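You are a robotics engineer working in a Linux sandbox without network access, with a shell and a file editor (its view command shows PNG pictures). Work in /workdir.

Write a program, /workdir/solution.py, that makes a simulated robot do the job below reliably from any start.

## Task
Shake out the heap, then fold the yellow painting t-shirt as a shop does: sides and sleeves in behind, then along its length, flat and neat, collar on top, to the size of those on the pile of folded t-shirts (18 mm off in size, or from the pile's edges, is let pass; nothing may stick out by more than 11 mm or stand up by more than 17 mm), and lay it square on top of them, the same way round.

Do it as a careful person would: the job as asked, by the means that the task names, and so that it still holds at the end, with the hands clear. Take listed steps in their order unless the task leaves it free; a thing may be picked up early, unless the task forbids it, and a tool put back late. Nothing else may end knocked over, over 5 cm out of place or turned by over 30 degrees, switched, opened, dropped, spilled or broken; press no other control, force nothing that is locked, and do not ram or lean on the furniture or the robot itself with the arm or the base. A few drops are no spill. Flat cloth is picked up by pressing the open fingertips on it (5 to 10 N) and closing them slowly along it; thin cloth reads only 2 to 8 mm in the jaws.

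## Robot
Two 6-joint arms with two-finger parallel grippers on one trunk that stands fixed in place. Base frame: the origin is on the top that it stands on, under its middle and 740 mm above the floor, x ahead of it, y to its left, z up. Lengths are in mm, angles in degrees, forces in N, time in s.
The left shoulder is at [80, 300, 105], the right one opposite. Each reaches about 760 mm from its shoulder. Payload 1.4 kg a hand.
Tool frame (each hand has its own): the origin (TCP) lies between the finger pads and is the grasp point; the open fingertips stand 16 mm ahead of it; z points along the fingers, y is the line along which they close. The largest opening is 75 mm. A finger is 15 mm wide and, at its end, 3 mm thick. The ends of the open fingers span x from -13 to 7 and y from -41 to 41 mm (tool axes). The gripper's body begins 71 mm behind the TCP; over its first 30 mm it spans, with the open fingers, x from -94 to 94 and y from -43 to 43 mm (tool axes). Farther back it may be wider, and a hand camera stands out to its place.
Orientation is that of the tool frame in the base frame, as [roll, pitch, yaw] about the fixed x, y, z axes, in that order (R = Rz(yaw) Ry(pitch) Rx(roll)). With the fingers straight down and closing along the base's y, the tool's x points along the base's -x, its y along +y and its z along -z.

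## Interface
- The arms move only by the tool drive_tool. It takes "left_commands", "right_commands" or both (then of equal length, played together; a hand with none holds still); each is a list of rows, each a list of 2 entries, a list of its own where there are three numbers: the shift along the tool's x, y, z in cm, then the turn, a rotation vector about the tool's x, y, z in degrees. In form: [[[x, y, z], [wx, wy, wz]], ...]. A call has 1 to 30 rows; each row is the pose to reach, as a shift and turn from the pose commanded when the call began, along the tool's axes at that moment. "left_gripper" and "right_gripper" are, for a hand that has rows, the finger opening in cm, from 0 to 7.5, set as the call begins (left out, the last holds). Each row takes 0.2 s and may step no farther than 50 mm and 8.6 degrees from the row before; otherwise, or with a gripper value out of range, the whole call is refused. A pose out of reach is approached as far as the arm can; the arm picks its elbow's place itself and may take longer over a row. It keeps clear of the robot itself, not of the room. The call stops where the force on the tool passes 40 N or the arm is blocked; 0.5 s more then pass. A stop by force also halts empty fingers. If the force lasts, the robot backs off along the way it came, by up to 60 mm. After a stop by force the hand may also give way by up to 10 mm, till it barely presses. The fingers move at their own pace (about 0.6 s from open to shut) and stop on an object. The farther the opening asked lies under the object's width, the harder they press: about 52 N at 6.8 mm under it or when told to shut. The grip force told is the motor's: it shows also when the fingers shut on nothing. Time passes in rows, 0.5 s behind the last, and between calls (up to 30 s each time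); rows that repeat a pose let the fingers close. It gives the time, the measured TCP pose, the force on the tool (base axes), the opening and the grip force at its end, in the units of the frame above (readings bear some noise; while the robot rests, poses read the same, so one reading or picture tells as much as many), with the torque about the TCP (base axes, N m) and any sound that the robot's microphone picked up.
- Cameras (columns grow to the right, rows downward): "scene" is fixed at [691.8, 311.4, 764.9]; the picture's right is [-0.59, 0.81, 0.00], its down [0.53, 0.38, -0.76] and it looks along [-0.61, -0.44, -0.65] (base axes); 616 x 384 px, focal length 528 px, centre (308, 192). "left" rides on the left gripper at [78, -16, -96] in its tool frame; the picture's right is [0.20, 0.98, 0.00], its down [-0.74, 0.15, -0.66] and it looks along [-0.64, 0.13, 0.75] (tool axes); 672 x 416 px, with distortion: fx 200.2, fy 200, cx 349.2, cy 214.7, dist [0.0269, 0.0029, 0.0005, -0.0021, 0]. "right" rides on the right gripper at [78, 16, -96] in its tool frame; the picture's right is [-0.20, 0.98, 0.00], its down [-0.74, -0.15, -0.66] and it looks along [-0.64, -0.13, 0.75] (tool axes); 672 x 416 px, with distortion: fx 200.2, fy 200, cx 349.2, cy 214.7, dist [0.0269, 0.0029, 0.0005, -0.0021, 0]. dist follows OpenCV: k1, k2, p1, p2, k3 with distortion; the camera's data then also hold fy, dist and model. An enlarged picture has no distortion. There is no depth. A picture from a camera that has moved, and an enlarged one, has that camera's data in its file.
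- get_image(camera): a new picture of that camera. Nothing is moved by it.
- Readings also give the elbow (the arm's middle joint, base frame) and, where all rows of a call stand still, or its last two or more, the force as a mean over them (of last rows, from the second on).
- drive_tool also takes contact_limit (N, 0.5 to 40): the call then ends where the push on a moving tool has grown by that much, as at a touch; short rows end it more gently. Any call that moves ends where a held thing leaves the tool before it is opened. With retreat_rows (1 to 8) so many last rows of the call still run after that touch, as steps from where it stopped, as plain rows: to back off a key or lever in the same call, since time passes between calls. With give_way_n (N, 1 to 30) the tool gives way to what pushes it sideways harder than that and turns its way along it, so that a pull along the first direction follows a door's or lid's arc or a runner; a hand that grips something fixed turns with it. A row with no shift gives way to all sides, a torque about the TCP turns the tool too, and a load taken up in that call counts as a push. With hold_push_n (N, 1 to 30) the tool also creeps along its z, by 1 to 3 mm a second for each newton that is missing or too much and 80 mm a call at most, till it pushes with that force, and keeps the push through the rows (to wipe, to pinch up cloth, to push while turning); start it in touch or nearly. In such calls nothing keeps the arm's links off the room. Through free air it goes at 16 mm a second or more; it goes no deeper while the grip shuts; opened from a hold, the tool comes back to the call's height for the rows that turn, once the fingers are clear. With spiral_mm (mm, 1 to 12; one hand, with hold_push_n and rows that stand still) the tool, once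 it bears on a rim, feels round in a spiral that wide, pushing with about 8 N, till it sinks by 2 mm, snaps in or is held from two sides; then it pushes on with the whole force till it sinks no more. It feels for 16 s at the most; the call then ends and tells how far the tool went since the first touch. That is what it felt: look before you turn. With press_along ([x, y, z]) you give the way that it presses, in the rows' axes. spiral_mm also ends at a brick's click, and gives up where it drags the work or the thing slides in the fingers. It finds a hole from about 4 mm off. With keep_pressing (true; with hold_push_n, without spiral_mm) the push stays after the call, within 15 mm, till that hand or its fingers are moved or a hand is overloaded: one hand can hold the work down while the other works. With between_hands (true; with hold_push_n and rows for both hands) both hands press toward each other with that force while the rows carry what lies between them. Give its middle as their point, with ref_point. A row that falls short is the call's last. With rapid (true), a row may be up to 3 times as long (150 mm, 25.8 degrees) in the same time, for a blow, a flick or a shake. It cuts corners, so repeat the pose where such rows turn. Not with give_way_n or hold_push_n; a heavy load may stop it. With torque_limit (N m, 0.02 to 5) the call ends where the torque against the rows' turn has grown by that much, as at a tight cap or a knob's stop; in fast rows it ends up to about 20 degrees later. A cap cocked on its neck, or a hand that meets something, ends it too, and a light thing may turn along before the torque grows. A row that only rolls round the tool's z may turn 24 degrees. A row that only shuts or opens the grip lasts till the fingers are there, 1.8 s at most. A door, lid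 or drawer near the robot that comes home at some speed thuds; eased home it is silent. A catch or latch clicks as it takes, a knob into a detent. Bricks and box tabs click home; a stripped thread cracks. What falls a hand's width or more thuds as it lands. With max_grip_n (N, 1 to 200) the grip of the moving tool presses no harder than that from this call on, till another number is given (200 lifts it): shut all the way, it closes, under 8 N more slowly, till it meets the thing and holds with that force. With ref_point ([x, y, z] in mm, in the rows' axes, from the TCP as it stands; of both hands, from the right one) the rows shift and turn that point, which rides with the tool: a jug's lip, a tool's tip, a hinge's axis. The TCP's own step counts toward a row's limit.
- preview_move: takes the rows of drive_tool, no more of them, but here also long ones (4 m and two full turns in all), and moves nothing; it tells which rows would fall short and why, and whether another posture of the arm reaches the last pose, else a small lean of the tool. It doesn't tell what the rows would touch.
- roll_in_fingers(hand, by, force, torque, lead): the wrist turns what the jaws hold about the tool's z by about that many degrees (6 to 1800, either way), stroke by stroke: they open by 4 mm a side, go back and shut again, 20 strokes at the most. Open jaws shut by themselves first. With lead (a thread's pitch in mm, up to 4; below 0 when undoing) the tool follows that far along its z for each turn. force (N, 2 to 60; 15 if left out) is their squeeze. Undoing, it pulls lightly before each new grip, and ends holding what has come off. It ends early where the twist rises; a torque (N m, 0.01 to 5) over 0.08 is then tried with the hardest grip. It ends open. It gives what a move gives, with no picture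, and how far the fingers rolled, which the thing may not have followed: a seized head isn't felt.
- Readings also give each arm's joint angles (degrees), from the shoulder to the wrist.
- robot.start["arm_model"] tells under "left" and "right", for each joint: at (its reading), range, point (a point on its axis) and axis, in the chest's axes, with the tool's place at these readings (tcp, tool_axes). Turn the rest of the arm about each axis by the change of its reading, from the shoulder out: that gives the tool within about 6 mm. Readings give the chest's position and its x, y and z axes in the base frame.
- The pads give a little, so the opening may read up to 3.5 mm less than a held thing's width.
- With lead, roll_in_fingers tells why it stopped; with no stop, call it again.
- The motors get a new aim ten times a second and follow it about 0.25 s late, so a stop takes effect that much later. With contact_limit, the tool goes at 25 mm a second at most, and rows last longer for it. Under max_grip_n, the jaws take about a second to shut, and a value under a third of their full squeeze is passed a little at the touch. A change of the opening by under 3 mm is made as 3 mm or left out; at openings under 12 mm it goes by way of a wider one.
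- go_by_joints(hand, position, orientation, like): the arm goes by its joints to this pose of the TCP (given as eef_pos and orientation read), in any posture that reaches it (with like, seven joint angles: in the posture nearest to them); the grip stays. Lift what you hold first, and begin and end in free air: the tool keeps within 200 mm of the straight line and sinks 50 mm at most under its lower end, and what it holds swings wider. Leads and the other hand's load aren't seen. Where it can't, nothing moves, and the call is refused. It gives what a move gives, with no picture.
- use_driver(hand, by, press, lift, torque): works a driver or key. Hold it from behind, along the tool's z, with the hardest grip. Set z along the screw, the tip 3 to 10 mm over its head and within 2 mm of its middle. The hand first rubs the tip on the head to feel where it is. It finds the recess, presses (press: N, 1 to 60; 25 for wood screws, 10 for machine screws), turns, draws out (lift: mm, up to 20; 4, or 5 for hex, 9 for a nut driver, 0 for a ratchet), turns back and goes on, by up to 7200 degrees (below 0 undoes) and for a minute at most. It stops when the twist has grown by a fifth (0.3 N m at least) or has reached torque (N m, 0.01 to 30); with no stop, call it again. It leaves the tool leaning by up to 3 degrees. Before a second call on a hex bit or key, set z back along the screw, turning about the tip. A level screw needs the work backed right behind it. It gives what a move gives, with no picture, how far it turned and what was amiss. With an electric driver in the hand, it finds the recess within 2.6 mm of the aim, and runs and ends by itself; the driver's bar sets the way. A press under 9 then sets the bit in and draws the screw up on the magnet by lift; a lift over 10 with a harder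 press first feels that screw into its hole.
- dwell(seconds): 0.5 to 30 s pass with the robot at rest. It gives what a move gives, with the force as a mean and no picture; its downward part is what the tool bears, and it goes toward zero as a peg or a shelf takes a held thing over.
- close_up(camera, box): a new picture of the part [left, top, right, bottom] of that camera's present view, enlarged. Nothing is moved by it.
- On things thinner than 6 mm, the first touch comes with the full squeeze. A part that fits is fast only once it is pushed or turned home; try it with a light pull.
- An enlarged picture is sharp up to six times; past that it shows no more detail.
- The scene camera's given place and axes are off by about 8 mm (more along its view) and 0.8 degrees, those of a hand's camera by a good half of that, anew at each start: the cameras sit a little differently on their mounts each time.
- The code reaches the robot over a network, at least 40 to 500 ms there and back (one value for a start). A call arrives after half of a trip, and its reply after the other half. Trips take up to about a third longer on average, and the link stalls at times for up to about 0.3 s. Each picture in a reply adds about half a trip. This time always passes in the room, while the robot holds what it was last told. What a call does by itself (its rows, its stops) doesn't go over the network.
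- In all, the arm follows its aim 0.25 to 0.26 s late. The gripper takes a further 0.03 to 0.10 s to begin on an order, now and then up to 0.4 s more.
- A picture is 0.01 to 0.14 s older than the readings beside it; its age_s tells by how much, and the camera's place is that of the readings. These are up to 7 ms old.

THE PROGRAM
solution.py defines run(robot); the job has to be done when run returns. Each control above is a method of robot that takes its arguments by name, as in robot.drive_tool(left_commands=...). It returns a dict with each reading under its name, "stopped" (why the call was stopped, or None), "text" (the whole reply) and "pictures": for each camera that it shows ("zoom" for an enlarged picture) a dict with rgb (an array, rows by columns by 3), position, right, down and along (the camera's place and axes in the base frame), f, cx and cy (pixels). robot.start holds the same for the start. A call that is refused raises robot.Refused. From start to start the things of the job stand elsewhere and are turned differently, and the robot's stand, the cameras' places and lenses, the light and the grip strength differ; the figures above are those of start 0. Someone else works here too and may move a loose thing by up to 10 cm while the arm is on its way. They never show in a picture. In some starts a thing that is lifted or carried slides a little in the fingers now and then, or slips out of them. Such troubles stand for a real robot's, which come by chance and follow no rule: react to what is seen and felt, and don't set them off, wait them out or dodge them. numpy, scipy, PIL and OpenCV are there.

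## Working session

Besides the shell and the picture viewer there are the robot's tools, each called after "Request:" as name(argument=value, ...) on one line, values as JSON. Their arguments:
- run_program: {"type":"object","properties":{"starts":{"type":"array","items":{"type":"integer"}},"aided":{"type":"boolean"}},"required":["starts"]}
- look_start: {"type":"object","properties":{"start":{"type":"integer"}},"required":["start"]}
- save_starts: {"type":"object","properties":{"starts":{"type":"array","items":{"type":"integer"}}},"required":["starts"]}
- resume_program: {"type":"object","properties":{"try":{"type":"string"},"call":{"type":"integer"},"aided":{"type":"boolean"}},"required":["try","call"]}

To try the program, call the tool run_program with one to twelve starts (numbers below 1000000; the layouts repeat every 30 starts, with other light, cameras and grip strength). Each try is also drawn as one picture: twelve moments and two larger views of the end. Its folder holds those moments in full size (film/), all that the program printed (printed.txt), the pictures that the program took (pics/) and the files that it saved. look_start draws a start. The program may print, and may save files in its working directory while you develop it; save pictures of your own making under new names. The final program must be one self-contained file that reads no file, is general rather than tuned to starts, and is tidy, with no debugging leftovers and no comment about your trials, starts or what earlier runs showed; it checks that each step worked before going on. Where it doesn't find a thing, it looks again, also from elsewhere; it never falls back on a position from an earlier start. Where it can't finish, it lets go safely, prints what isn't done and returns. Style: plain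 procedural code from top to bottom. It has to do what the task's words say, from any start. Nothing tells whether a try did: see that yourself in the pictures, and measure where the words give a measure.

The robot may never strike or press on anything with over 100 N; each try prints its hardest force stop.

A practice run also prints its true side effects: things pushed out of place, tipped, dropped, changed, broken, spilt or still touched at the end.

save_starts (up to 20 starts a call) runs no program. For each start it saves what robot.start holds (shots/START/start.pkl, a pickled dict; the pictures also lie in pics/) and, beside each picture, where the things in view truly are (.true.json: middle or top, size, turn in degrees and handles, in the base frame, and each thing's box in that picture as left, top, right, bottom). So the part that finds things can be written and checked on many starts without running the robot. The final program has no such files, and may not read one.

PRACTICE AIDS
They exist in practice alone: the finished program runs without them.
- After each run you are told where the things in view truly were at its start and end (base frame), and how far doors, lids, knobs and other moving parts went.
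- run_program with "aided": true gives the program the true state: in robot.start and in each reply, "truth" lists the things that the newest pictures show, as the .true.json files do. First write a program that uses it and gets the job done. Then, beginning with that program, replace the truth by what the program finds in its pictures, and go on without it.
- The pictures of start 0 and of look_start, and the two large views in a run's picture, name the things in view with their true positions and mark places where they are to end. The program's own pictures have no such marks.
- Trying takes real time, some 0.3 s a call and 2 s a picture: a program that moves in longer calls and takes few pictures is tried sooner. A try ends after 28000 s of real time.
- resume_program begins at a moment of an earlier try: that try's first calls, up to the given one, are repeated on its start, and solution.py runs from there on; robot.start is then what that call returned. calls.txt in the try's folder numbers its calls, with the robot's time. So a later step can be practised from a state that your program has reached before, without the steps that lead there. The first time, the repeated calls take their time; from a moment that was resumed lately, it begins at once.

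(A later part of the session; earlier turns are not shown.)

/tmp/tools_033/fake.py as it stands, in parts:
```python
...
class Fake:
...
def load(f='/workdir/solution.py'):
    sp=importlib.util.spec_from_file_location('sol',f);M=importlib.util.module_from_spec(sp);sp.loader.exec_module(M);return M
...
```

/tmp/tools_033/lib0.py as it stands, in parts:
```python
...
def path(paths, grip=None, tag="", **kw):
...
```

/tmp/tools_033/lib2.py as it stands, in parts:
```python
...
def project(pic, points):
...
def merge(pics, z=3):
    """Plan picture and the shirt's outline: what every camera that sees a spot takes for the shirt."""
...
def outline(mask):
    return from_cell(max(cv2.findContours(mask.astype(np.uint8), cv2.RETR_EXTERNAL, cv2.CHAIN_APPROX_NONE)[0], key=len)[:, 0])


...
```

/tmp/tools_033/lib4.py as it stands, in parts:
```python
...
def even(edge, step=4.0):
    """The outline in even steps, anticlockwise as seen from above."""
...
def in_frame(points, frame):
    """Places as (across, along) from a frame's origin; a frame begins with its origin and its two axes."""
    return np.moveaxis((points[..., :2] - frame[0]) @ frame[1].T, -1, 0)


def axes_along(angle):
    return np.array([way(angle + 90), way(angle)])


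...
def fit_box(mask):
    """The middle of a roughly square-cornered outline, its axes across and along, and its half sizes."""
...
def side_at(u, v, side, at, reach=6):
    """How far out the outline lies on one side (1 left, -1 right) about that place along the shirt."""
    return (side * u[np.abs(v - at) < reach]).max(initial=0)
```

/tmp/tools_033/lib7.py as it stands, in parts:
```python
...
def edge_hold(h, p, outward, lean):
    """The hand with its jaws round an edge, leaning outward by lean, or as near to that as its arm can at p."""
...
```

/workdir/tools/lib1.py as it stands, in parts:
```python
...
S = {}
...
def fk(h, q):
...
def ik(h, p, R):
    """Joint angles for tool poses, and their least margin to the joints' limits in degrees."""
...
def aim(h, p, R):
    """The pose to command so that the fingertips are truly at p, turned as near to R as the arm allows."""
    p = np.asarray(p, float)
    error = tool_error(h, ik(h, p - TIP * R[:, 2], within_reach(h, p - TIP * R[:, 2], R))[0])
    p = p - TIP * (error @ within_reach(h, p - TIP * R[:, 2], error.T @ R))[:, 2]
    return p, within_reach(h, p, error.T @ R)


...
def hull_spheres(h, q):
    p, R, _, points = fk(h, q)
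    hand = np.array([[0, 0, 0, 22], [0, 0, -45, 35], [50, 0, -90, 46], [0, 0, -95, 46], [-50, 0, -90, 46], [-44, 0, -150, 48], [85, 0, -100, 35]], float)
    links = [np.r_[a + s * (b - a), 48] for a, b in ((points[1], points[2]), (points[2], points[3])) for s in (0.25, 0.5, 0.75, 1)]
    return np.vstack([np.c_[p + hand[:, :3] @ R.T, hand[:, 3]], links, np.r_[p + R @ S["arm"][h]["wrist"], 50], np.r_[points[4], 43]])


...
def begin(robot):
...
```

View /workdir/view/a.png

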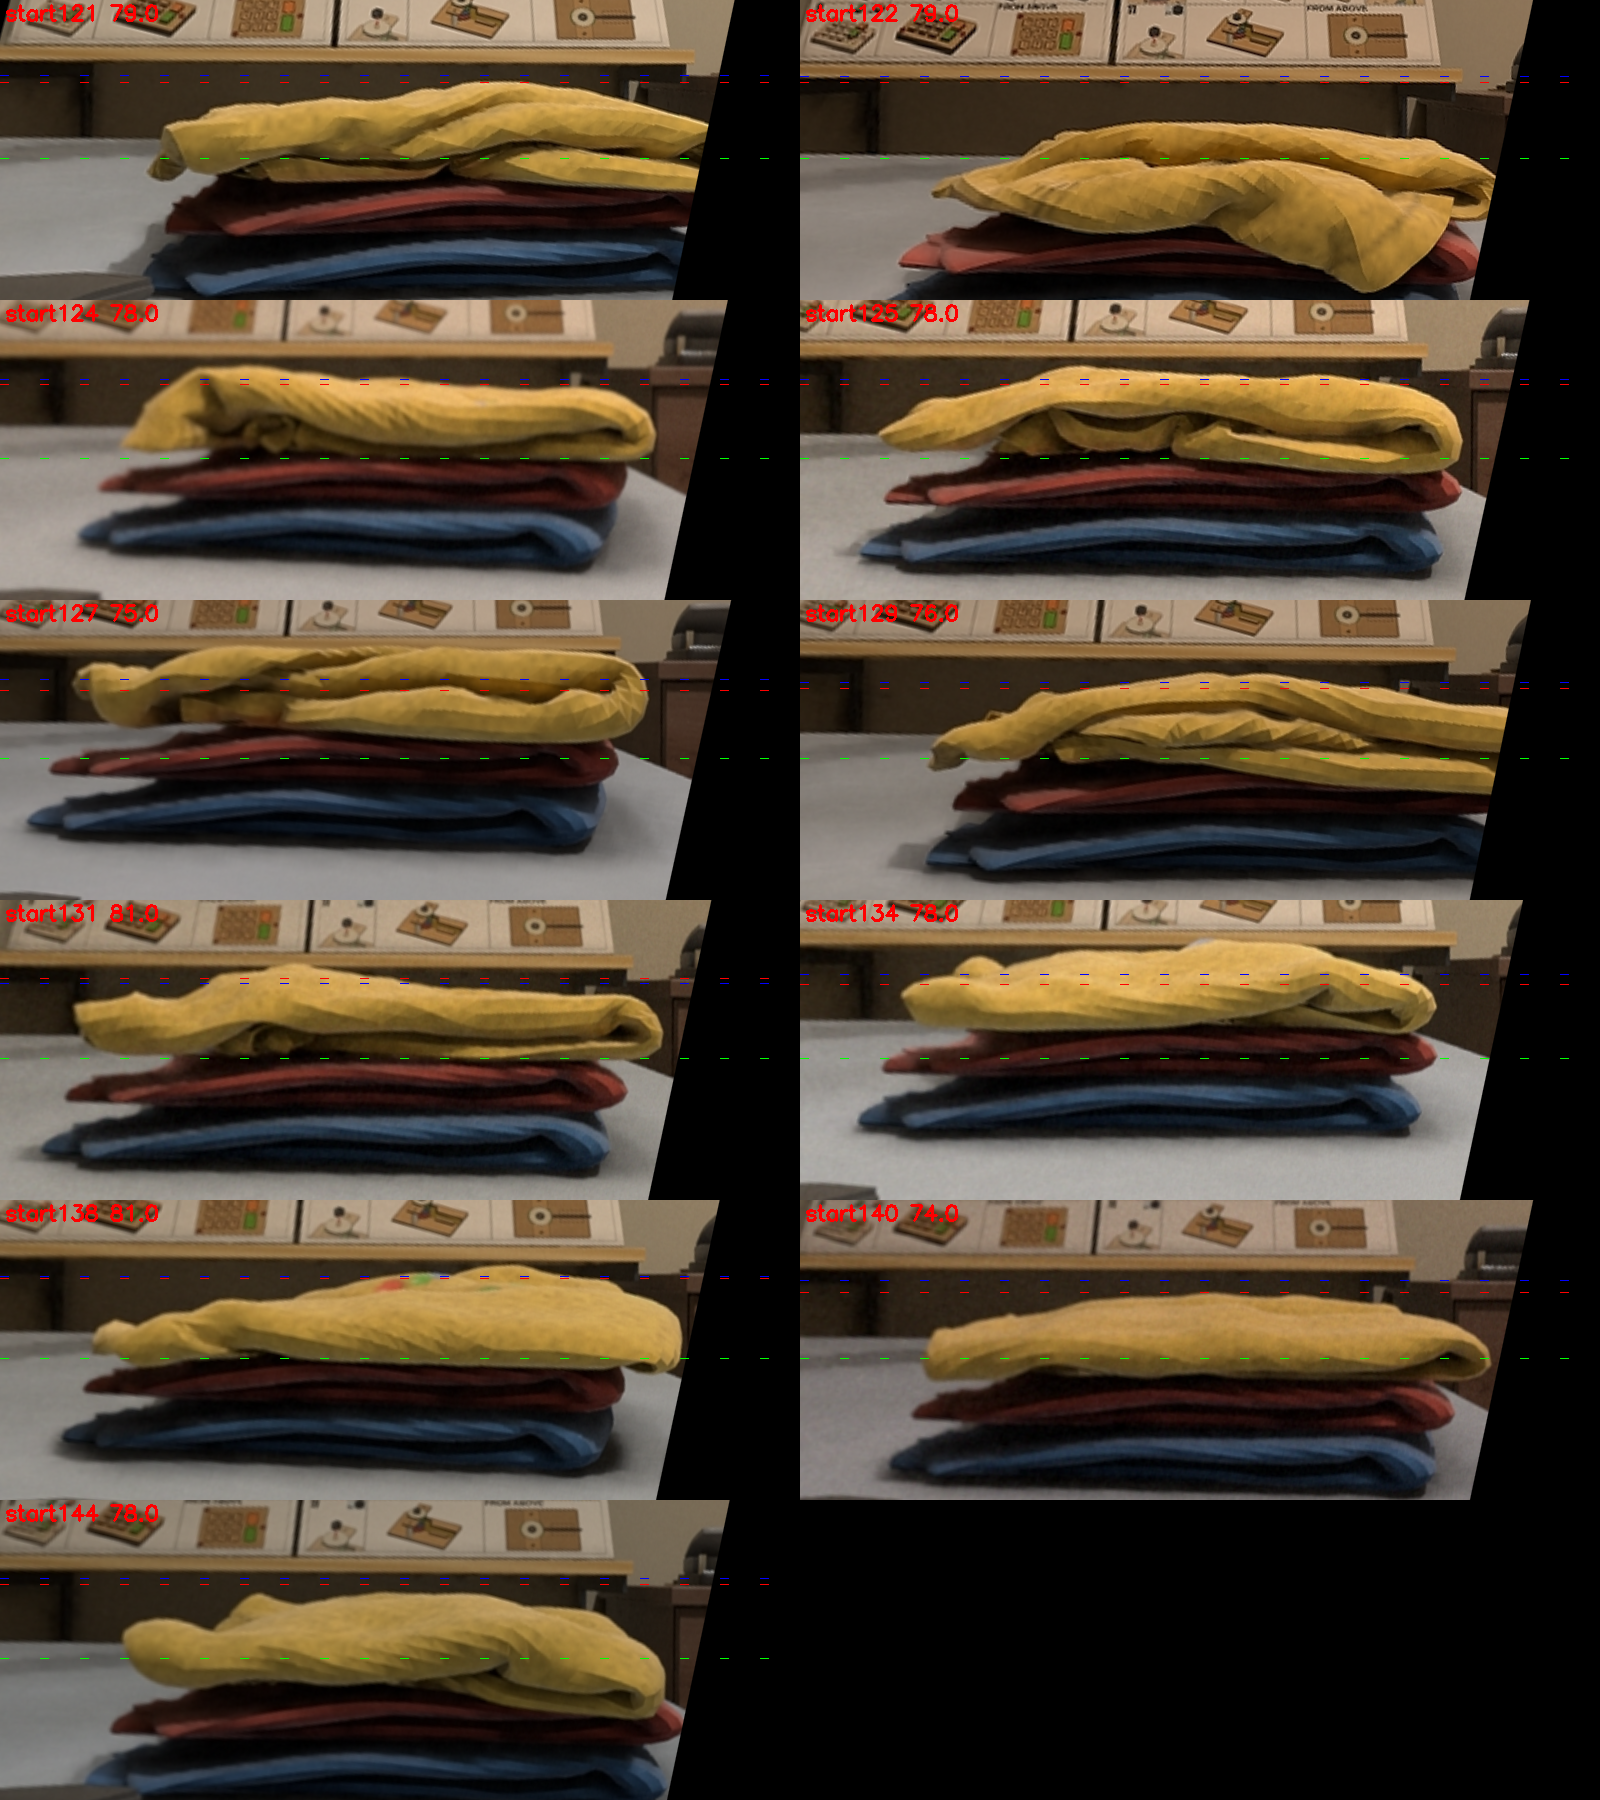

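```bash
cd /workdir; cat > /tmp/pk.py <<'E'
import sys,glob,cv2,numpy as np,pickle
sys.path.insert(0,'/workdir/tools');import fake
M=fake.load();ims=[]
for f in sorted(sum([glob.glob('/workdir/runs/%s_*/*_st_length.pkl'%r) for r in sys.argv[1].split(',')],[])):
    zs,bx,z,pics=pickle.load(open(f,'rb'))
    rgb,mask=M.merge(pics,15);c,ax,hf=M.fit_box(mask)
    u,v=np.meshgrid(np.arange(140,-140,-.7),np.arange(150,-150,-.7))
    P=np.concatenate([c+u[...,None]*ax[0]+v[...,None]*ax[1],15+0*u[...,None]],-1)
    a=[cv2.remap(p['rgb'],*M.project(p,P),cv2.INTER_LINEAR) for p in zs]
    im=np.where((u>0)[...,None],a[0],a[1])[...,::-1].copy()
    cv2.putText(im,f[14:17]+' '+f[23:29]+' %d %d'%tuple(2*hf),(5,20),0,.6,(0,0,255),2);ims.append(im)
ims=ims[int(sys.argv[2]):int(sys.argv[3])];print(len(ims))
ims+=[0*ims[0]]*(-len(ims)%5)
cv2.imwrite('/workdir/view/a.png',np.vstack([np.hstack(ims[i:i+5]) for i in range(0,len(ims),5)]))
E
python3 /tmp/pk.py 033 0 20; grep -h "^length" runs/033_*/log.txt; for s in runs/033*; do grep -A4 "^raise" $s/log.txt | grep -E "^(raise|over)" | cut -c1-200; done
```

```text
16
length 474 held 434 skew -8 end 286 lower 5 -0.2
length 447 held 404 skew 3 end 295 lower 4 5.2
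length 433 held 400 skew 2 end 273 lower 2 2.8
length 467 held 437 skew -1 end 268 lower 2 -0.4
length 461 held 422 skew -5 end 287 lower 6 3.1
length 454 held 426 skew 4 end 266 lower 3 2.6
length 447 held 417 skew -8 end 266 lower 3 2.2
length 441 held 397 skew 1 end 295 lower -3 -3.5
length 447 held 417 skew 3 end 268 lower -3 -2.5
length 474 held 432 skew 8 end 289 lower -8 -5.1
length 462 held 425 skew -3 end 281 lower 5 4.1
length 459 held 420 skew 3 end 287 lower 4 0.7
raise t=266.6/1363 | l [572 110 224] e[1 0 3]/1 tilt39 F[ 4 -2  2] o2.9 g58 | r [580 -66 238] e[ 1 -1  2]/1 tilt46 F[7 2 4] o2.2 g51 c80 
over t=270.3/1395 | l [282  94  40] e[0 1 0]/0 tilt39 F[1 0 2] o2.9 g58 | r [276 -81  40] e[-1  0  0]/0 tilt36 F[2 2 2] o2.2 g51 c71 
raise t=193.9/1119 | l [572 104 235] e[0 1 2]/1 tilt43 F[ 6 -2  3] o3.4 g50 | r [580 -68 227] e[ 0 -1  3]/1 tilt44 F[-3 -1 -2] o2.7 g41 c81 
over t=197.4/1145 | l [280  87  42] e[-1  1 -1]/1 tilt38 F[0 0 3] o3.4 g51 | r [298 -80  40] e[-3 -3  1]/0 tilt36 F[1 0 2] o2.7 g41 c64 
raise t=349.8/1974 | l [570  58 231] e[2 1 4]/1 tilt45 F[ 0 -1 -1] o2.4 g47 | r [ 581 -115  230] e[0 2 2]/1 tilt41 F[-3 -1 -2] o3.2 g59 c73 
over t=353.4/2003 | l [259  42  40] e[0 1 1]/0 tilt35 F[1 0 2] o2.4 g47 | r [ 273 -126   41] e[-2  0 -1]/0 tilt38 F[3 2 1] o3.2 g59 c58 
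raise t=229.8/1285 | l [577  80 235] e[ 0  1 -2]/0 tilt44 F[-4  2 -4] o3.0 g41 | r [ 576 -106  232] e[ 1 -1  2]/1 tilt42 F[1 2 0] o3.4 g43 c87 
over t=233.4/1323 | l [263  78  43] e[-1  3 -3]/1 tilt41 F[ 2 -3  1] o3.0 g41 | r [ 260 -103   42] e[ 0 -3 -2]/0 tilt39 F[0 1 2] o3.4 g42 c81 
raise t=209.0/980 | l [576  69 224] e[2 1 5]/1 tilt44 F[-3  0 -4] o3.2 g52 | r [ 577 -115  236] e[0 0 3]/1 tilt42 F[-4  0 -2] o4.4 g46 c90 
over t=212.7/1015 | l [288  70  36] e[-3  2  4]/1 tilt41 F[ 0 -1  3] o3.2 g52 | r [ 277 -107   44] e[-2 -5 -4]/1 tilt41 F[ 1 -1  2] o4.4 g47 c84 
raise t=613.0/2676 | l [562 134 238] e[1 0 1]/1 tilt41 F[-3  0 -3] o3.2 g52 | r [591 -62 226] e[0 0 3]/1 tilt46 F[6 2 3] o2.8 g51 c103 
over t=616.9/2695 | l [239  84  42] e[ 1  2 -2]/1 tilt41 F[ 0 -1  1] o3.2 g52 | r [ 281 -104   40] e[-3 -4  1]/1 tilt41 F[2 2 1] o2.8 g52 c99 
raise t=352.8/1770 | l [569 114 229] e[ 0  1 -3]/0 tilt41 F[-3  2 -3] o3.5 g54 | r [583 -76 237] e[ 2 -1  4]/1 tilt45 F[7 3 4] o2.2 g54 c86 
over t=356.8/1801 | l [257  86  45] e[ 1  2 -4]/1 tilt42 F[1 2 0] o3.5 g54 | r [ 260 -104   40] e[-1 -2  1]/0 tilt37 F[1 0 1] o2.5 g54 c84 
raise t=332.5/1792 | l [576  36 231] e[1 2 3]/1 tilt46 F[ 0  0 -1] o2.3 g56 | r [ 574 -132  232] e[ 2 -1  2]/0 tilt42 F[7 2 4] o2.6 g47 c72 
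over t=335.9/1818 | l [289  42  42] e[ 0  0 -2]/1 tilt36 F[ 1 -1  1] o2.3 g57 | r [ 286 -127   43] e[ 1  0 -2]/0 tilt40 F[3 1 0] o2.6 g47 c66 
raise t=630.1/2940 | l [575  54 236] e[2 1 0]/1 tilt46 F[ 8 -3  4] o2.9 g53 | r [ 576 -128  228] e[ 1 -1  4]/1 tilt39 F[-5 -2 -4] o2.9 g53 c81 
over t=634.0/2955 | l [260  55  42] e[-1  1 -2]/1 tilt38 F[2 0 2] o2.9 g53 | r [ 264 -127   40] e[0 0 1]/1 tilt40 F[1 2 2] o2.9 g53 c76 
raise t=329.9/1769 | l [575  71 239] e[1 0 1]/1 tilt44 F[ 0  1 -2] o2.2 g57 | r [ 577 -111  225] e[ 1 -2  2]/1 tilt41 F[-8 -2 -4] o2.1 g57 c88 
over t=333.4/1796 | l [278  68  42] e[-4  0 -1]/0 tilt35 F[ 2 -1  0] o2.2 g57 | r [ 290 -117   42] e[-1  2 -1]/0 tilt39 F[2 0 1] o2.1 g57 c81 
raise t=180.0/949 | l [572  38 228] e[ 0 -2  2]/1 tilt46 F[ 8 -5  5] o2.3 g45 | r [ 582 -134  233] e[-1 -1  4]/1 tilt42 F[-1 -1 -2] o4.0 g52 c76 
over t=183.5/984 | l [274  21  40] e[-1  0  1]/0 tilt36 F[1 1 2] o2.3 g45 | r [ 274 -147   41] e[ 0 -1  0]/0 tilt37 F[2 2 1] o4.0 g52 c60 
raise t=275.4/1565 | l [573  98 233] e[3 0 4]/1 tilt43 F[ 8 -3  4] o4.1 g54 | r [576 -89 227] e[2 2 4]/1 tilt43 F[-4 -2 -4] o2.9 g54 c88 
over t=278.8/1597 | l [276  95  40] e[0 1 1]/0 tilt41 F[-2  2  1] o4.1 g54 | r [282 -89  39] e[2 1 1]/1 tilt37 F[2 0 1] o2.9 g54 c82 
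```

View /workdir/view/a.png

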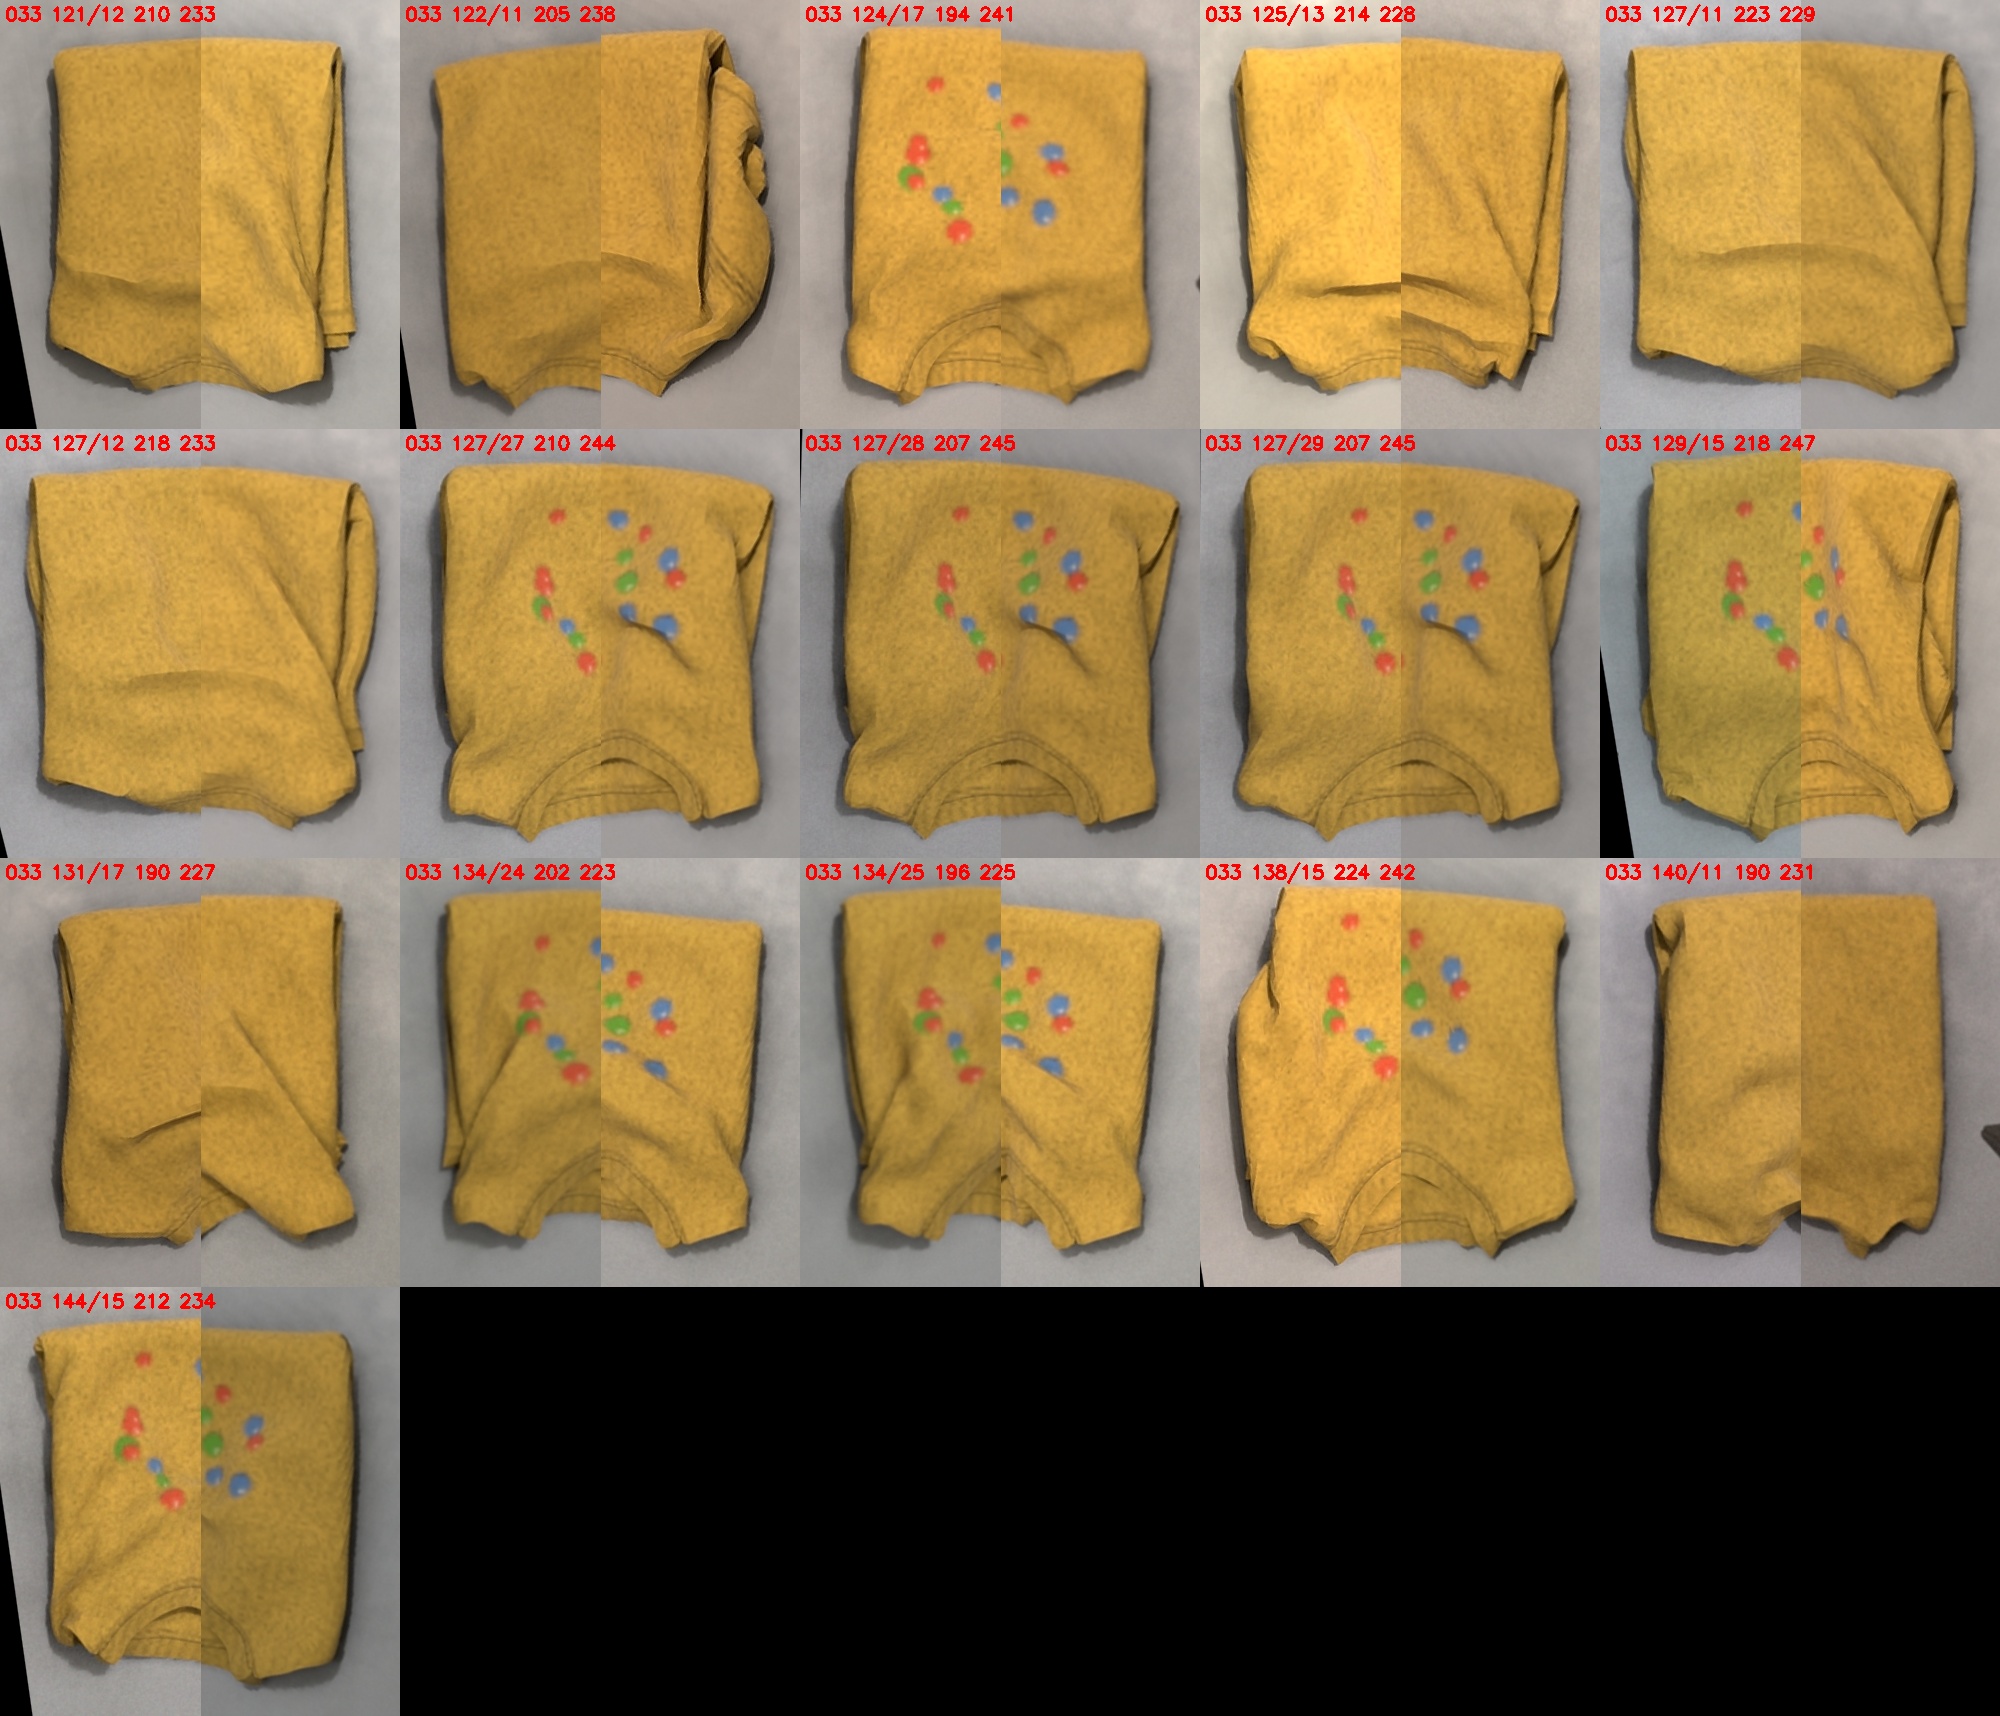

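```bash
cd /workdir; for s in runs/033*; do echo $s; grep -E "^(floor|offsets|   ends)" $s/log.txt | sed 's/np.float64//g' | tr '\n' ' '; echo; done; grep -B3 -A2 "would meet" runs/033_*/log.txt | cut -c1-250; tail -22 runs/033_start127/calls.txt | cut -c1-220
```

```text
runs/033_start121
offsets left [-0.2  1.2 -0.8 -0.9 -0.   0.2] offsets right [ 1.1 -2.4  3.7  2.7 -0.8  0.3]    ends [204. 221.] floor {'left': (3.2), 'right': (6.6)} floor {'left': (0.1), 'right': (6.5)} 
runs/033_start122
offsets left [ 1.3 -0.1  3.3  3.  -0.  -0.4] offsets right [ 0.1 -2.3  0.3 -3.4  0.2  0.3]    ends [209. 202.] floor {'left': (7.4), 'right': (3.7)} floor {'left': (7.6), 'right': (3.3)} 
runs/033_start124
offsets left [ 0.6 -2.4  1.8  1.9  0.1  0.2] offsets right [-0.7  0.3 -2.5  1.6  0.2  0.3]    ends [194. 193.] floor {'left': (1.9), 'right': (2.0)} floor {'left': (-3.2), 'right': (-4.8)} floor {'left': (-3.9), 'right': (-5.6)} 
runs/033_start125
offsets left [ 0.3  2.5  0.4  0.7  0.2 -0. ] offsets right [ 0.   1.5 -0.3 -0.4  0.3  0.1]    ends [228. 209.] floor {'left': (9.1), 'right': (2.0)} floor {'left': (9.3), 'right': (-0.3)} 
runs/033_start127
offsets left [0.1 2.9 0.3 3.7 0.4 0. ] offsets right [ 0.9  2.2  3.1  5.3 -0.1 -0.1]    ends [230. 215.] floor {'left': (8.5), 'right': (4.3)} floor {'left': (8.5), 'right': (4.1)}    ends [231. 209.] floor {'left': (8.5), 'right': (5.4)} floor {'left': (8.8), 'right': (5.4)}    ends [223. 205.] floor {'left': (12.3), 'right': (3.8)} floor {'left': (10.9), 'right': (2.6)}    ends [211. 204.] floor {'left': (12.3), 'right': (8.1)} floor {'left': (10.7), 'right': (3.4)} floor {'left': (9.6), 'right': (2.7)}    ends [211. 212.] floor {'left': (12.7), 'right': (3.6)} floor {'left': (11.3), 'right': (2.6)} 
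runs/033_start129
offsets left [-0.4  2.8 -2.5 -0.5  0.   0.2] offsets right [-0.1 -0.8 -0.7  2.1 -0.1  0.2]    ends [221. 213.] floor {'left': (4.0), 'right': (2.0)} floor {'left': (1.6), 'right': (-2.5)} floor {'left': (1.5), 'right': (-3.0)} 
runs/033_start131
offsets left [ 0.6 -2.5  0.4 -3.9 -0.  -0.2] offsets right [ 0.8  1.5  2.7 -0.6  0.1 -0.3]    ends [193. 198.] floor {'left': (3.8), 'right': (7.7)} floor {'left': (-2.4), 'right': (7.6)} floor {'left': (-6.4), 'right': (7.7)} floor {'left': (-7.1), 'right': (7.6)} 
runs/033_start134
offsets left [ 0.6 -0.2  0.5  1.  -0.1  0.4] offsets right [-0.9  2.4 -2.1  4.2 -0.3 -0.1]    ends [212. 194.] floor {'left': (3.1), 'right': (0.4)} floor {'left': (1.9), 'right': (-6.4)} floor {'left': (1.9), 'right': (-7.4)}    ends [210. 184.] floor {'left': (2.7), 'right': (1.7)} floor {'left': (1.9), 'right': (-4.8)} floor {'left': (1.9), 'right': (-7.4)} 
runs/033_start138
offsets left [ 0.6 -2.6  2.2 -1.2 -0.   0.2] offsets right [ 0.8  1.3  2.1 -0.7 -0.4  0.2]    ends [215. 231.] floor {'left': (2.6), 'right': (5.1)} floor {'left': (-2.2), 'right': (4.6)} floor {'left': (-2.8), 'right': (4.5)} 
runs/033_start140
offsets left [ 0.6 -1.8  2.1  0.3 -0.9 -0.3] offsets right [ 0.  -0.6 -0.7 -0.2  0.1  0.1]    ends [191. 191.] floor {'left': (1.9), 'right': (2.7)} floor {'left': (-1.5), 'right': (-0.4)} 
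runs/033_start141
offsets left [-0.   3.  -0.1  2.1 -0.  -0.5] offsets right [ 1.2  3.3  1.7  2.5 -0.1 -0. ] 
runs/033_start144
offsets left [ 0.5  2.5 -0.4  2.5  0.  -0.4] offsets right [ 0.3 -1.6  1.4  2.  -0.3 -0.4]    ends [219. 210.] floor {'left': (8.2), 'right': (3.2)} floor {'left': (8.1), 'right': (2.9)} 
runs/033_start134/log.txt-first t=221.9/1307 | r [ 189 -146   88] e[2 3 0]/0 tilt33 F[0 2 1] o35.8 g0 c309 
runs/033_start134/log.txt-over t=224.7/1309 | l [ 444 -168   88] e[-2 -2 -1]/0 tilt40 F[-5  5 -3] o35.5 g0 c112 
runs/033_start134/log.txt-press t=226.1/1314 | l [ 445 -174   22] e[ -2   3 -10]/2 tilt35 F[-4  6  2] o35.5 g0 | r [ 194 -139   25] e[ -3  -4 -12]/1 tilt34 F[-2  0  9] o35.8 g0 c105 
runs/033_start134/log.txt:     NOTE right hand out of reach, approached as far as the arm can: row 3 (row 3: the arm would meet the robot's body; short by 3.0 mm and 0.0 degrees)
runs/033_start134/log.txt-shut t=228.2/1329 | l [ 446 -175   22] e[-1  1  0]/0 tilt36 F[-3  4  1] o3.0 g47 | r [ 197 -138   26] e[-4 -1  0]/1 tilt34 F[-2 -1  4] o2.9 g46 c104 
runs/033_start134/log.txt-lift t=229.4/1342 | l [ 441 -168   66] e[ 3 -3  7]/1 tilt37 F[-1  2 -2] o3.0 g48 | r [ 191 -145   70] e[0 1 4]/1 tilt33 F[ 1 -1 -3] o2.9 g47 c108 
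352 645.0 s get_image
353 645.5 s get_image
354 646.1 s close_up
355 646.5 s close_up
356 649.4 s drive_tool
357 651.3 s drive_tool
358 652.7 s drive_tool
359 654.2 s drive_tool
360 655.8 s drive_tool
361 657.0 s drive_tool
362 659.7 s drive_tool
363 660.1 s get_image
364 660.6 s get_image
365 661.1 s close_up
366 661.6 s close_up
367 664.3 s drive_tool
368 666.3 s drive_tool
369 667.8 s drive_tool
370 669.9 s drive_tool
371 671.7 s drive_tool
372 672.9 s drive_tool
373 674.1 s drive_tool
```

```bash
cd /workdir; cat > /tmp/s2.py <<'E'
import sys,glob,pickle,numpy as np,cv2,os
sys.path.insert(0,'/workdir/tools');import fake
os.chdir('/tmp/f_start0')
M=fake.load();F=fake.Fake(M,7);M.begin(F);M.S["dry"]=1
print(M.S['arm']['left']['range'].T)
for name,c,ang,pa in (('127a',(364,-26),-5,-3),('127b',(351,-1),9,-5),('121',(366,7),2,8),('129',(346,2),2,4),('144',(363,2),1,0),('138',(378,-5),4,-7),('124',(354,-40),3,-9)):
    M.S['pile']=(np.array([367,352.]),M.axes_along(pa),np.array([100,116.]))
    ax=M.axes_along(ang);tip=np.r_[c+np.array([105+14,-42])@ax,3]
    R=M.edge_hold('left',tip,ax[0],55);p=tip+23*R[:,1]*np.sign(R[2,1])
    q,m=M.ik('left',*M.aim('left',p,R));s=M.hull_spheres('left',q)
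    pts=M.fk('left',q)[3]
    print(name,q.round(),round(m),'pts',pts[2:5].round().tolist(),'cam',s[6,:3].round(),'body',s[2,:3].round(),s[4,:3].round())
E
python3 /tmp/s2.py; ls runs/033_start127/film
```

```text
[[-148.  -88.    2.  -88.    2. -118.]
 [ 173.  118.  175.   88.  178.  118.]]
127a [ 13.   6. 145. -11.  49.  52.] 30 pts [[106.0, 289.0, 368.0], [274.0, 250.0, 183.0], [350.0, 232.0, 152.0]] cam [223. 138.  89.] body [258. 144.  83.] [350. 183.  83.]
127b [ 18. -13. 162. -16.  65.  69.] 13 pts [[24.0, 312.0, 363.0], [192.0, 256.0, 184.0], [269.0, 230.0, 162.0]] cam [176. 117.  93.] body [208. 133.  87.] [286. 196.  86.]
121 [  7.   5. 144.  -1.  43.  41.] 31 pts [[102.0, 295.0, 368.0], [279.0, 272.0, 189.0], [351.0, 263.0, 147.0]] cam [213. 174.  89.] body [249. 178.  83.] [343. 210.  83.]
129 [ 10.  -2. 152.  -8.  46.  48.] 23 pts [[73.0, 298.0, 369.0], [244.0, 269.0, 186.0], [319.0, 257.0, 150.0]] cam [190. 162.  89.] body [225. 168.  83.] [317. 207.  83.]
144 [  9.   1. 150. -10.  48.  51.] 25 pts [[84.0, 296.0, 369.0], [253.0, 269.0, 184.0], [329.0, 257.0, 151.0]] cam [207. 156.  89.] body [242. 164.  83.] [332. 208.  83.]
138 [ 13.  -2. 155. -20.  58.  64.] 20 pts [[72.0, 297.0, 369.0], [231.0, 259.0, 177.0], [310.0, 240.0, 156.0]] cam [211. 127.  89.] body [244. 141.  83.] [325. 200.  83.]
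124 [ 24.  -4. 159. -26.  67.  72.] 16 pts [[60.0, 300.0, 368.0], [207.0, 235.0, 173.0], [282.0, 202.0, 157.0]] cam [189.  91.  89.] body [222. 105.  83.] [302. 165.  83.]
00_0s.png
01_26s.png
02_63s.png
03_87s.png
04_127s.png
05_161s.png
06_232s.png
07_288s.png
08_398s.png
09_491s.png
10_639s.png
11_674s.png
```

```bash
cd /workdir; for s in runs/033*; do echo $s $(grep -A1 -E "^pat " $s/log.txt | grep "  T" | awk '{print $NF}' | tr '\n' ' ') '|' $(grep -A1 -E "^VIEW.*(in|body|sleeve|sides|length) " $s/log.txt | awk '/^VIEW/{n=$3} /^   T/{printf "%s:%s ",n,$NF}'); done; grep -E "^pat " runs/033_start129/log.txt | cut -c1-120; python3 - <<'E'
import pickle,glob
f=sorted(glob.glob('/workdir/runs/033_start129/*patted.pkl'))[0]
for t in pickle.load(open(f,'rb'))[1]: print(t)
E
```

```text
runs/033_start121 84.0 84.0 84.0 84.0 83.0 82.0 79.0 79.0 79.0 79.0 79.0 | in:32.0 in:38.0 body:35.0 sleeve:27.0 sides:40.0 length:43.0
runs/033_start122 80.0 80.0 80.0 80.0 82.0 82.0 79.0 79.0 79.0 79.0 79.0 | in:37.0 body:38.0 sleeve:38.0 sides:38.0 length:44.0
runs/033_start124 82.0 83.0 82.0 83.0 83.0 82.0 80.0 80.0 80.0 80.0 78.0 | in:29.0 in:32.0 in:25.0 body:46.0 sleeve:46.0 sides:45.0 length:43.0
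runs/033_start125 90.0 90.0 90.0 89.0 90.0 90.0 89.0 91.0 89.0 78.0 78.0 | in:34.0 in:30.0 body:31.0 sleeve:34.0 sides:34.0 length:46.0
runs/033_start127 81.0 81.0 81.0 81.0 81.0 80.0 76.0 76.0 76.0 76.0 75.0 | in:28.0 body:36.0 sleeve:33.0 sides:36.0 length:39.0 length:39.0 in:51.0 in:30.0 body:37.0 sleeve:37.0 sides:35.0 length:47.0 length:47.0 length:46.0
runs/033_start129 88.0 88.0 84.0 81.0 81.0 81.0 81.0 81.0 76.0 76.0 76.0 | in:22.0 in:30.0 in:29.0 body:50.0 sleeve:49.0 sides:49.0 length:47.0
runs/033_start131 91.0 91.0 91.0 90.0 89.0 89.0 89.0 87.0 85.0 79.0 81.0 | in:45.0 in:32.0 in:48.0 in:26.0 body:60.0 sleeve:59.0 sides:59.0 length:53.0
runs/033_start134 86.0 85.0 85.0 84.0 82.0 82.0 82.0 82.0 79.0 78.0 78.0 | in:48.0 in:38.0 in:29.0 body:38.0 in:40.0 in:37.0 body:35.0 sleeve:32.0 sides:34.0 length:54.0 length:50.0
runs/033_start138 83.0 84.0 84.0 81.0 81.0 81.0 81.0 81.0 81.0 81.0 81.0 | in:31.0 in:27.0 in:17.0 body:27.0 sleeve:38.0 sides:38.0 length:45.0 in:39.0
runs/033_start140 80.0 80.0 79.0 76.0 76.0 76.0 76.0 76.0 75.0 74.0 74.0 | in:23.0 body:30.0 sleeve:33.0 sides:48.0 length:47.0
runs/033_start141 | in:39.0 in:29.0 in:42.0 in:41.0 in:40.0 in:40.0 in:49.0 in:37.0 in:33.0 in:29.0 in:28.0
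runs/033_start144 84.0 84.0 84.0 84.0 82.0 81.0 79.0 79.0 79.0 79.0 78.0 | in:47.0 in:36.0 in:26.0 body:30.0 sleeve:31.0 sides:31.0 length:39.0
pat t=429.1/2184 | l [470 378 118] e[ 0  1 -3]/0 tilt6 F[-5 -2 -2] o40.0 g0 c524 
pat t=432.1/2195 | l [458 442 116] e[ 1  2 -1]/0 tilt7 F[ 0  0 -2] o40.0 g0 c533 
pat t=435.1/2207 | l [445 507 116] e[ 2  1 -1]/0 tilt9 F[7 4 1] o40.0 g0 c541 
pat t=438.0/2222 | l [387 499 118] e[ 2 -1 -3]/0 tilt4 F[-2 -3 -2] o40.0 g0 c539 
pat t=441.0/2233 | l [388 430 116] e[1 2 0]/0 tilt4 F[-3 -1 -1] o40.0 g0 c528 
pat t=443.9/2245 | l [408 370 116] e[ 3  0 -1]/0 tilt4 F[-1 -1 -2] o40.0 g0 c521 
pat t=447.1/2258 | l [349 360 116] e[ 3 -1 -1]/0 tilt4 F[-1  0 -2] o40.0 g0 c518 
pat t=450.0/2270 | l [338 423 116] e[ 2  1 -1]/0 tilt4 F[-2 -1 -2] o40.0 g0 c525 
pat t=453.0/2283 | l [316 487 118] e[ 3  0 -3]/0 tilt4 F[ 0  2 -2] o40.0 g0 c532 
pat t=455.9/2293 | l [260 462 117] e[ 2  1 -2]/0 tilt4 F[-1 -1 -2] o40.0 g0 c525 
pat t=459.1/2301 | l [276 357 118] e[ 3  2 -3]/0 tilt3 F[-1  0 -2] o40.0 g0 c512 
{'name': 'yellow painting t-shirt', 'centre': [377.0, 428.0, 54.0], 'corners': [[493.0, 325.0, 43.0], [475.0, 546.0, 50.0], [255.0, 525.0, 54.0], [257.0, 321.0, 46.0]], 'top_z': 76.0, 'own_corners': [[306.0, 383.0, 57.0], [333.0, 480.0, 58.0], [327.0, 501.0, 48.0], [346.0, 341.0, 53.0]], 'lies_open': 0.31, 'neck': [256.0, 403.0, 49.0]}
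{'name': 'folded red t-shirt', 'centre': [368.0, 426.0, 31.0], 'size': [215.0, 244.0, 21.0], 'yaw': 94.0, 'tilt': 0, 'foot_top_z': [21.0, 41.0]}
{'name': 'folded blue t-shirt', 'centre': [357.0, 419.0, 10.0], 'size': [215.0, 244.0, 21.0], 'yaw': 92.0, 'tilt': 0, 'foot_top_z': [-2.0, 22.0]}
```

```bash
cd /workdir; cat > /tmp/sw.py <<'E'
import sys,glob,cv2,numpy as np,pickle
sys.path.insert(0,'/workdir/tools');import fake
M=fake.load();ims=[];W=[]
for f in sorted(sum([glob.glob('/workdir/runs/%s_*/*_st_sides.pkl'%r) for r in sys.argv[1].split(',')],[])):
    zs,bx,z,pics=pickle.load(open(f,'rb'))
    rgb,mask=M.merge(pics,13);c,ax,hf=M.fit_box(mask)
    u,v=M.in_frame(M.even(M.outline(mask),2),(c,ax));v=v+hf[1]
    w=[M.side_at(u,v,1,a)+M.side_at(u,v,-1,a) for a in range(20,430,40)];W.append(w)
    print(f[14:17],f[23:29],np.int32(w),round(2*hf[1]))
    u,v=np.meshgrid(np.arange(140,-140,-.85),np.arange(260,-260,-.85))
    P=np.concatenate([c+u[...,None]*ax[0]+v[...,None]*ax[1],13+0*u[...,None]],-1)
    a=[cv2.remap(p['rgb'],*M.project(p,P),cv2.INTER_LINEAR) for p in zs]
    im=np.where((u>0)[...,None],a[0],a[1])[...,::-1].copy()
    cv2.putText(im,f[14:17]+' '+f[23:29]+' %d %d'%tuple(2*hf),(5,20),0,.6,(0,0,255),2);ims.append(im)
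print(np.int32(np.median(W,0)),np.int32(np.std(W,0)))
ims=ims[int(sys.argv[2]):int(sys.argv[3])];print(len(ims))
ims+=[0*ims[0]]*(-len(ims)%6)
cv2.imwrite('/workdir/view/a.png',np.vstack([np.hstack(ims[i:i+6]) for i in range(0,len(ims),6)]))
E
python3 /tmp/sw.py 033 0 12; for s in runs/033*; do echo $s; grep -E "^(flip|sleeve|body) " $s/log.txt | cut -c1-150; done
```

```text
033 121/10 [182 187 192 195 202 205 202 197 191 195 193] 475
033 122/09 [168 168 178 182 184 186 186 184 190 200 198] 454
033 124/15 [160 166 174 177 180 185 185 187 192 190 192] 437
033 125/11 [186 195 203 213 218 216 215 212 205 201 196] 469
033 127/09 [193 207 212 210 205 202 202 202 204 205 205] 466
033 127/25 [193 205 212 216 218 221 221 221 219 215 213] 460
033 129/13 [121 196 204 210 212 213 216 214 213 213 206] 468
033 131/15 [179 175 179 182 184 184 183 180 179 188 191] 446
033 134/22 [174 184 191 196 201 204 204 204 200 200 197] 451
033 138/13 [171 182 187 190 192 194 197 197 199 208 214] 477
033 140/09 [158 168 174 178 181 185 186 187 187 192 192] 463
033 144/13 [176 188 197 205 210 210 205 202 199 206 209] 463
[175 185 192 196 201 203 202 199 199 201 198] [18 13 13 13 13 12 12 12 10  8  8]
12
runs/033_start121
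flip left out 170 at 45 fold 100 bite 6
flip right out 171 at 45 fold 99 bite 6
body [65  1] 0 len 483 [[82, 86, 90, 95, 99, 114, 126], [98, 96, 96, 96, 96, 98, 110]] []
flip left out 212 at 342 fold 105 bite 6
sleeve left 101 [106 101  94  96 100 106 106]
flip right out 215 at 337 fold 104 bite 6
sleeve right 100 [97 95 95 91 89 87 83]
runs/033_start122
flip left out 172 at 45 fold 100 bite 6
flip right out 173 at 45 fold 100 bite 6
body [63 -4] 2 len 446 [[78, 82, 84, 87, 93, 107, 136], [92, 88, 93, 93, 92, 91, 164]] []
flip left out 183 at 336 fold 106 bite 6
sleeve left 102 [93 93 94 95 96 94 89]
flip right out 192 at 303 fold 113 bite 6
sleeve right 109 [ 91  88  90  95 102 108  89]
runs/033_start124
flip left out 167 at 45 fold 101 bite 6
flip right out 170 at 45 fold 100 bite 6
body [ 61 -52] 4 len 443 [[81, 85, 87, 89, 90, 97, 119], [79, 84, 84, 84, 85, 106, 134]] []
flip left out 189 at 336 fold 105 bite 6
sleeve left 101 [88 86 86 87 83 79 88]
flip right out 179 at 336 fold 112 bite 6
sleeve right 108 [ 99  98 102 107 111 113  95]
runs/033_start125
flip left out 172 at 45 fold 99 bite 6
flip right out 171 at 45 fold 100 bite 6
body [60 -3] -2 len 479 [[88, 93, 100, 106, 109, 116, 132], [103, 107, 108, 110, 113, 116, 132]] []
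flip left out 225 at 360 fold 105 bite 6
sleeve left 101 [106 105 103 102 101 102 101]
flip right out 203 at 372 fold 103 bite 6
sleeve right 99 [111 110 110 107 103 100  96]
runs/033_start127
flip left out 172 at 45 fold 99 bite 6
flip right out 170 at 45 fold 100 bite 6
body [71 -9] -3 len 472 [[90, 99, 107, 117, 128, 136, 153], [104, 110, 115, 120, 125, 132, 136]] []
flip left out 245 at 342 fold 105 bite 6
sleeve left 101 [103 103 102 103 104 103 101]
flip right out 218 at 339 fold 103 bite 6
sleeve right 99 [100  98  99  99 101 100 102]
flip left out 171 at 45 fold 100 bite 6
flip right out 173 at 45 fold 99 bite 6
body [ 72 -34] 6 len 464 [[94, 103, 107, 110, 114, 116, 129], [94, 99, 101, 107, 108, 120, 132]] []
flip left out 216 at 360 fold 105 bite 6
flip left out 216 at 360 fold 105 bite 13
sleeve left 101 [118 117 117 113 113 112 109]
flip right out 219 at 338 fold 98 bite 6
sleeve right 94 [102 102 101 100  98  97  96]
runs/033_start129
flip left out 176 at 45 fold 98 bite 6
flip right out 172 at 45 fold 100 bite 6
body [ 72 -19] 2 len 456 [[83, 97, 101, 105, 108, 119, 144], [99, 102, 102, 103, 106, 121, 156]] []
flip left out 202 at 337 fold 106 bite 6
sleeve left 102 [112 112 112 112 111 110 111]
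flip right out 195 at 339 fold 99 bite 6
sleeve right 95 [ 98 101  98  99  97  94  90]
runs/033_start131
flip left out 172 at 45 fold 99 bite 6
flip right out 168 at 45 fold 101 bite 6
body [ 72 -38] 0 len 450 [[84, 85, 85, 86, 92, 107, 159], [94, 91, 93, 96, 98, 102, 149]] []
flip left out 217 at 303 fold 105 bite 6
sleeve left 101 [86 89 89 87 92 96 87]
flip right out 192 at 328 fold 112 bite 6
sleeve right 108 [96 98 96 94 94 97 98]
runs/033_start134
flip left out 172 at 45 fold 100 bite 6
flip right out 168 at 45 fold 101 bite 6
body [ 64 -25] 0 len 438 [[97, 98, 98, 99, 97, 109, 126], [87, 92, 98, 108, 119, 124, 141]] []
flip left out 174 at 45 fold 99 bite 6
flip right out 175 at 45 fold 99 bite 6
body [ 71 -35] 1 len 460 [[93, 96, 99, 100, 100, 100, 109], [85, 89, 93, 96, 99, 109, 122]] []
flip left out 200 at 336 fold 106 bite 6
sleeve left 102 [ 99  99 100  99  96  97  95]
flip right out 199 at 345 fold 109 bite 6
sleeve right 105 [108 109 108 105 107 105 103]
runs/033_start138
flip left out 175 at 45 fold 99 bite 6
flip right out 173 at 45 fold 99 bite 6
body [ 57 -26] 4 len 484 [[92, 91, 92, 91, 90, 94, 104], [81, 89, 93, 96, 100, 106, 119]] []
flip left out 222 at 329 fold 106 bite 6
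sleeve left 102 [ 85  85  89  93  95  99 101]
flip right out 196 at 367 fold 113 bite 6
sleeve right 109 [108 108 109 108 110 111 113]
runs/033_start140
flip left out 173 at 45 fold 99 bite 6
flip right out 173 at 45 fold 99 bite 6
body [ 63 -68] 2 len 473 [[76, 80, 83, 86, 91, 106, 118], [78, 88, 89, 90, 89, 106, 116]] []
flip left out 208 at 327 fold 105 bite 6
sleeve left 101 [92 92 91 89 89 90 89]
flip right out 183 at 363 fold 112 bite 6
sleeve right 108 [ 94  93  95  98 101 104 104]
runs/033_start141
runs/033_start144
flip left out 167 at 45 fold 102 bite 6
flip right out 174 at 45 fold 100 bite 6
body [65  5] -2 len 469 [[83, 92, 98, 104, 110, 122, 134], [93, 94, 95, 94, 96, 104, 164]] []
flip left out 185 at 381 fold 106 bite 6
sleeve left 102 [101  99 101 100 100 103 102]
flip right out 221 at 330 fold 107 bite 6
sleeve right 103 [100  99  97  94  95  98  98]
```

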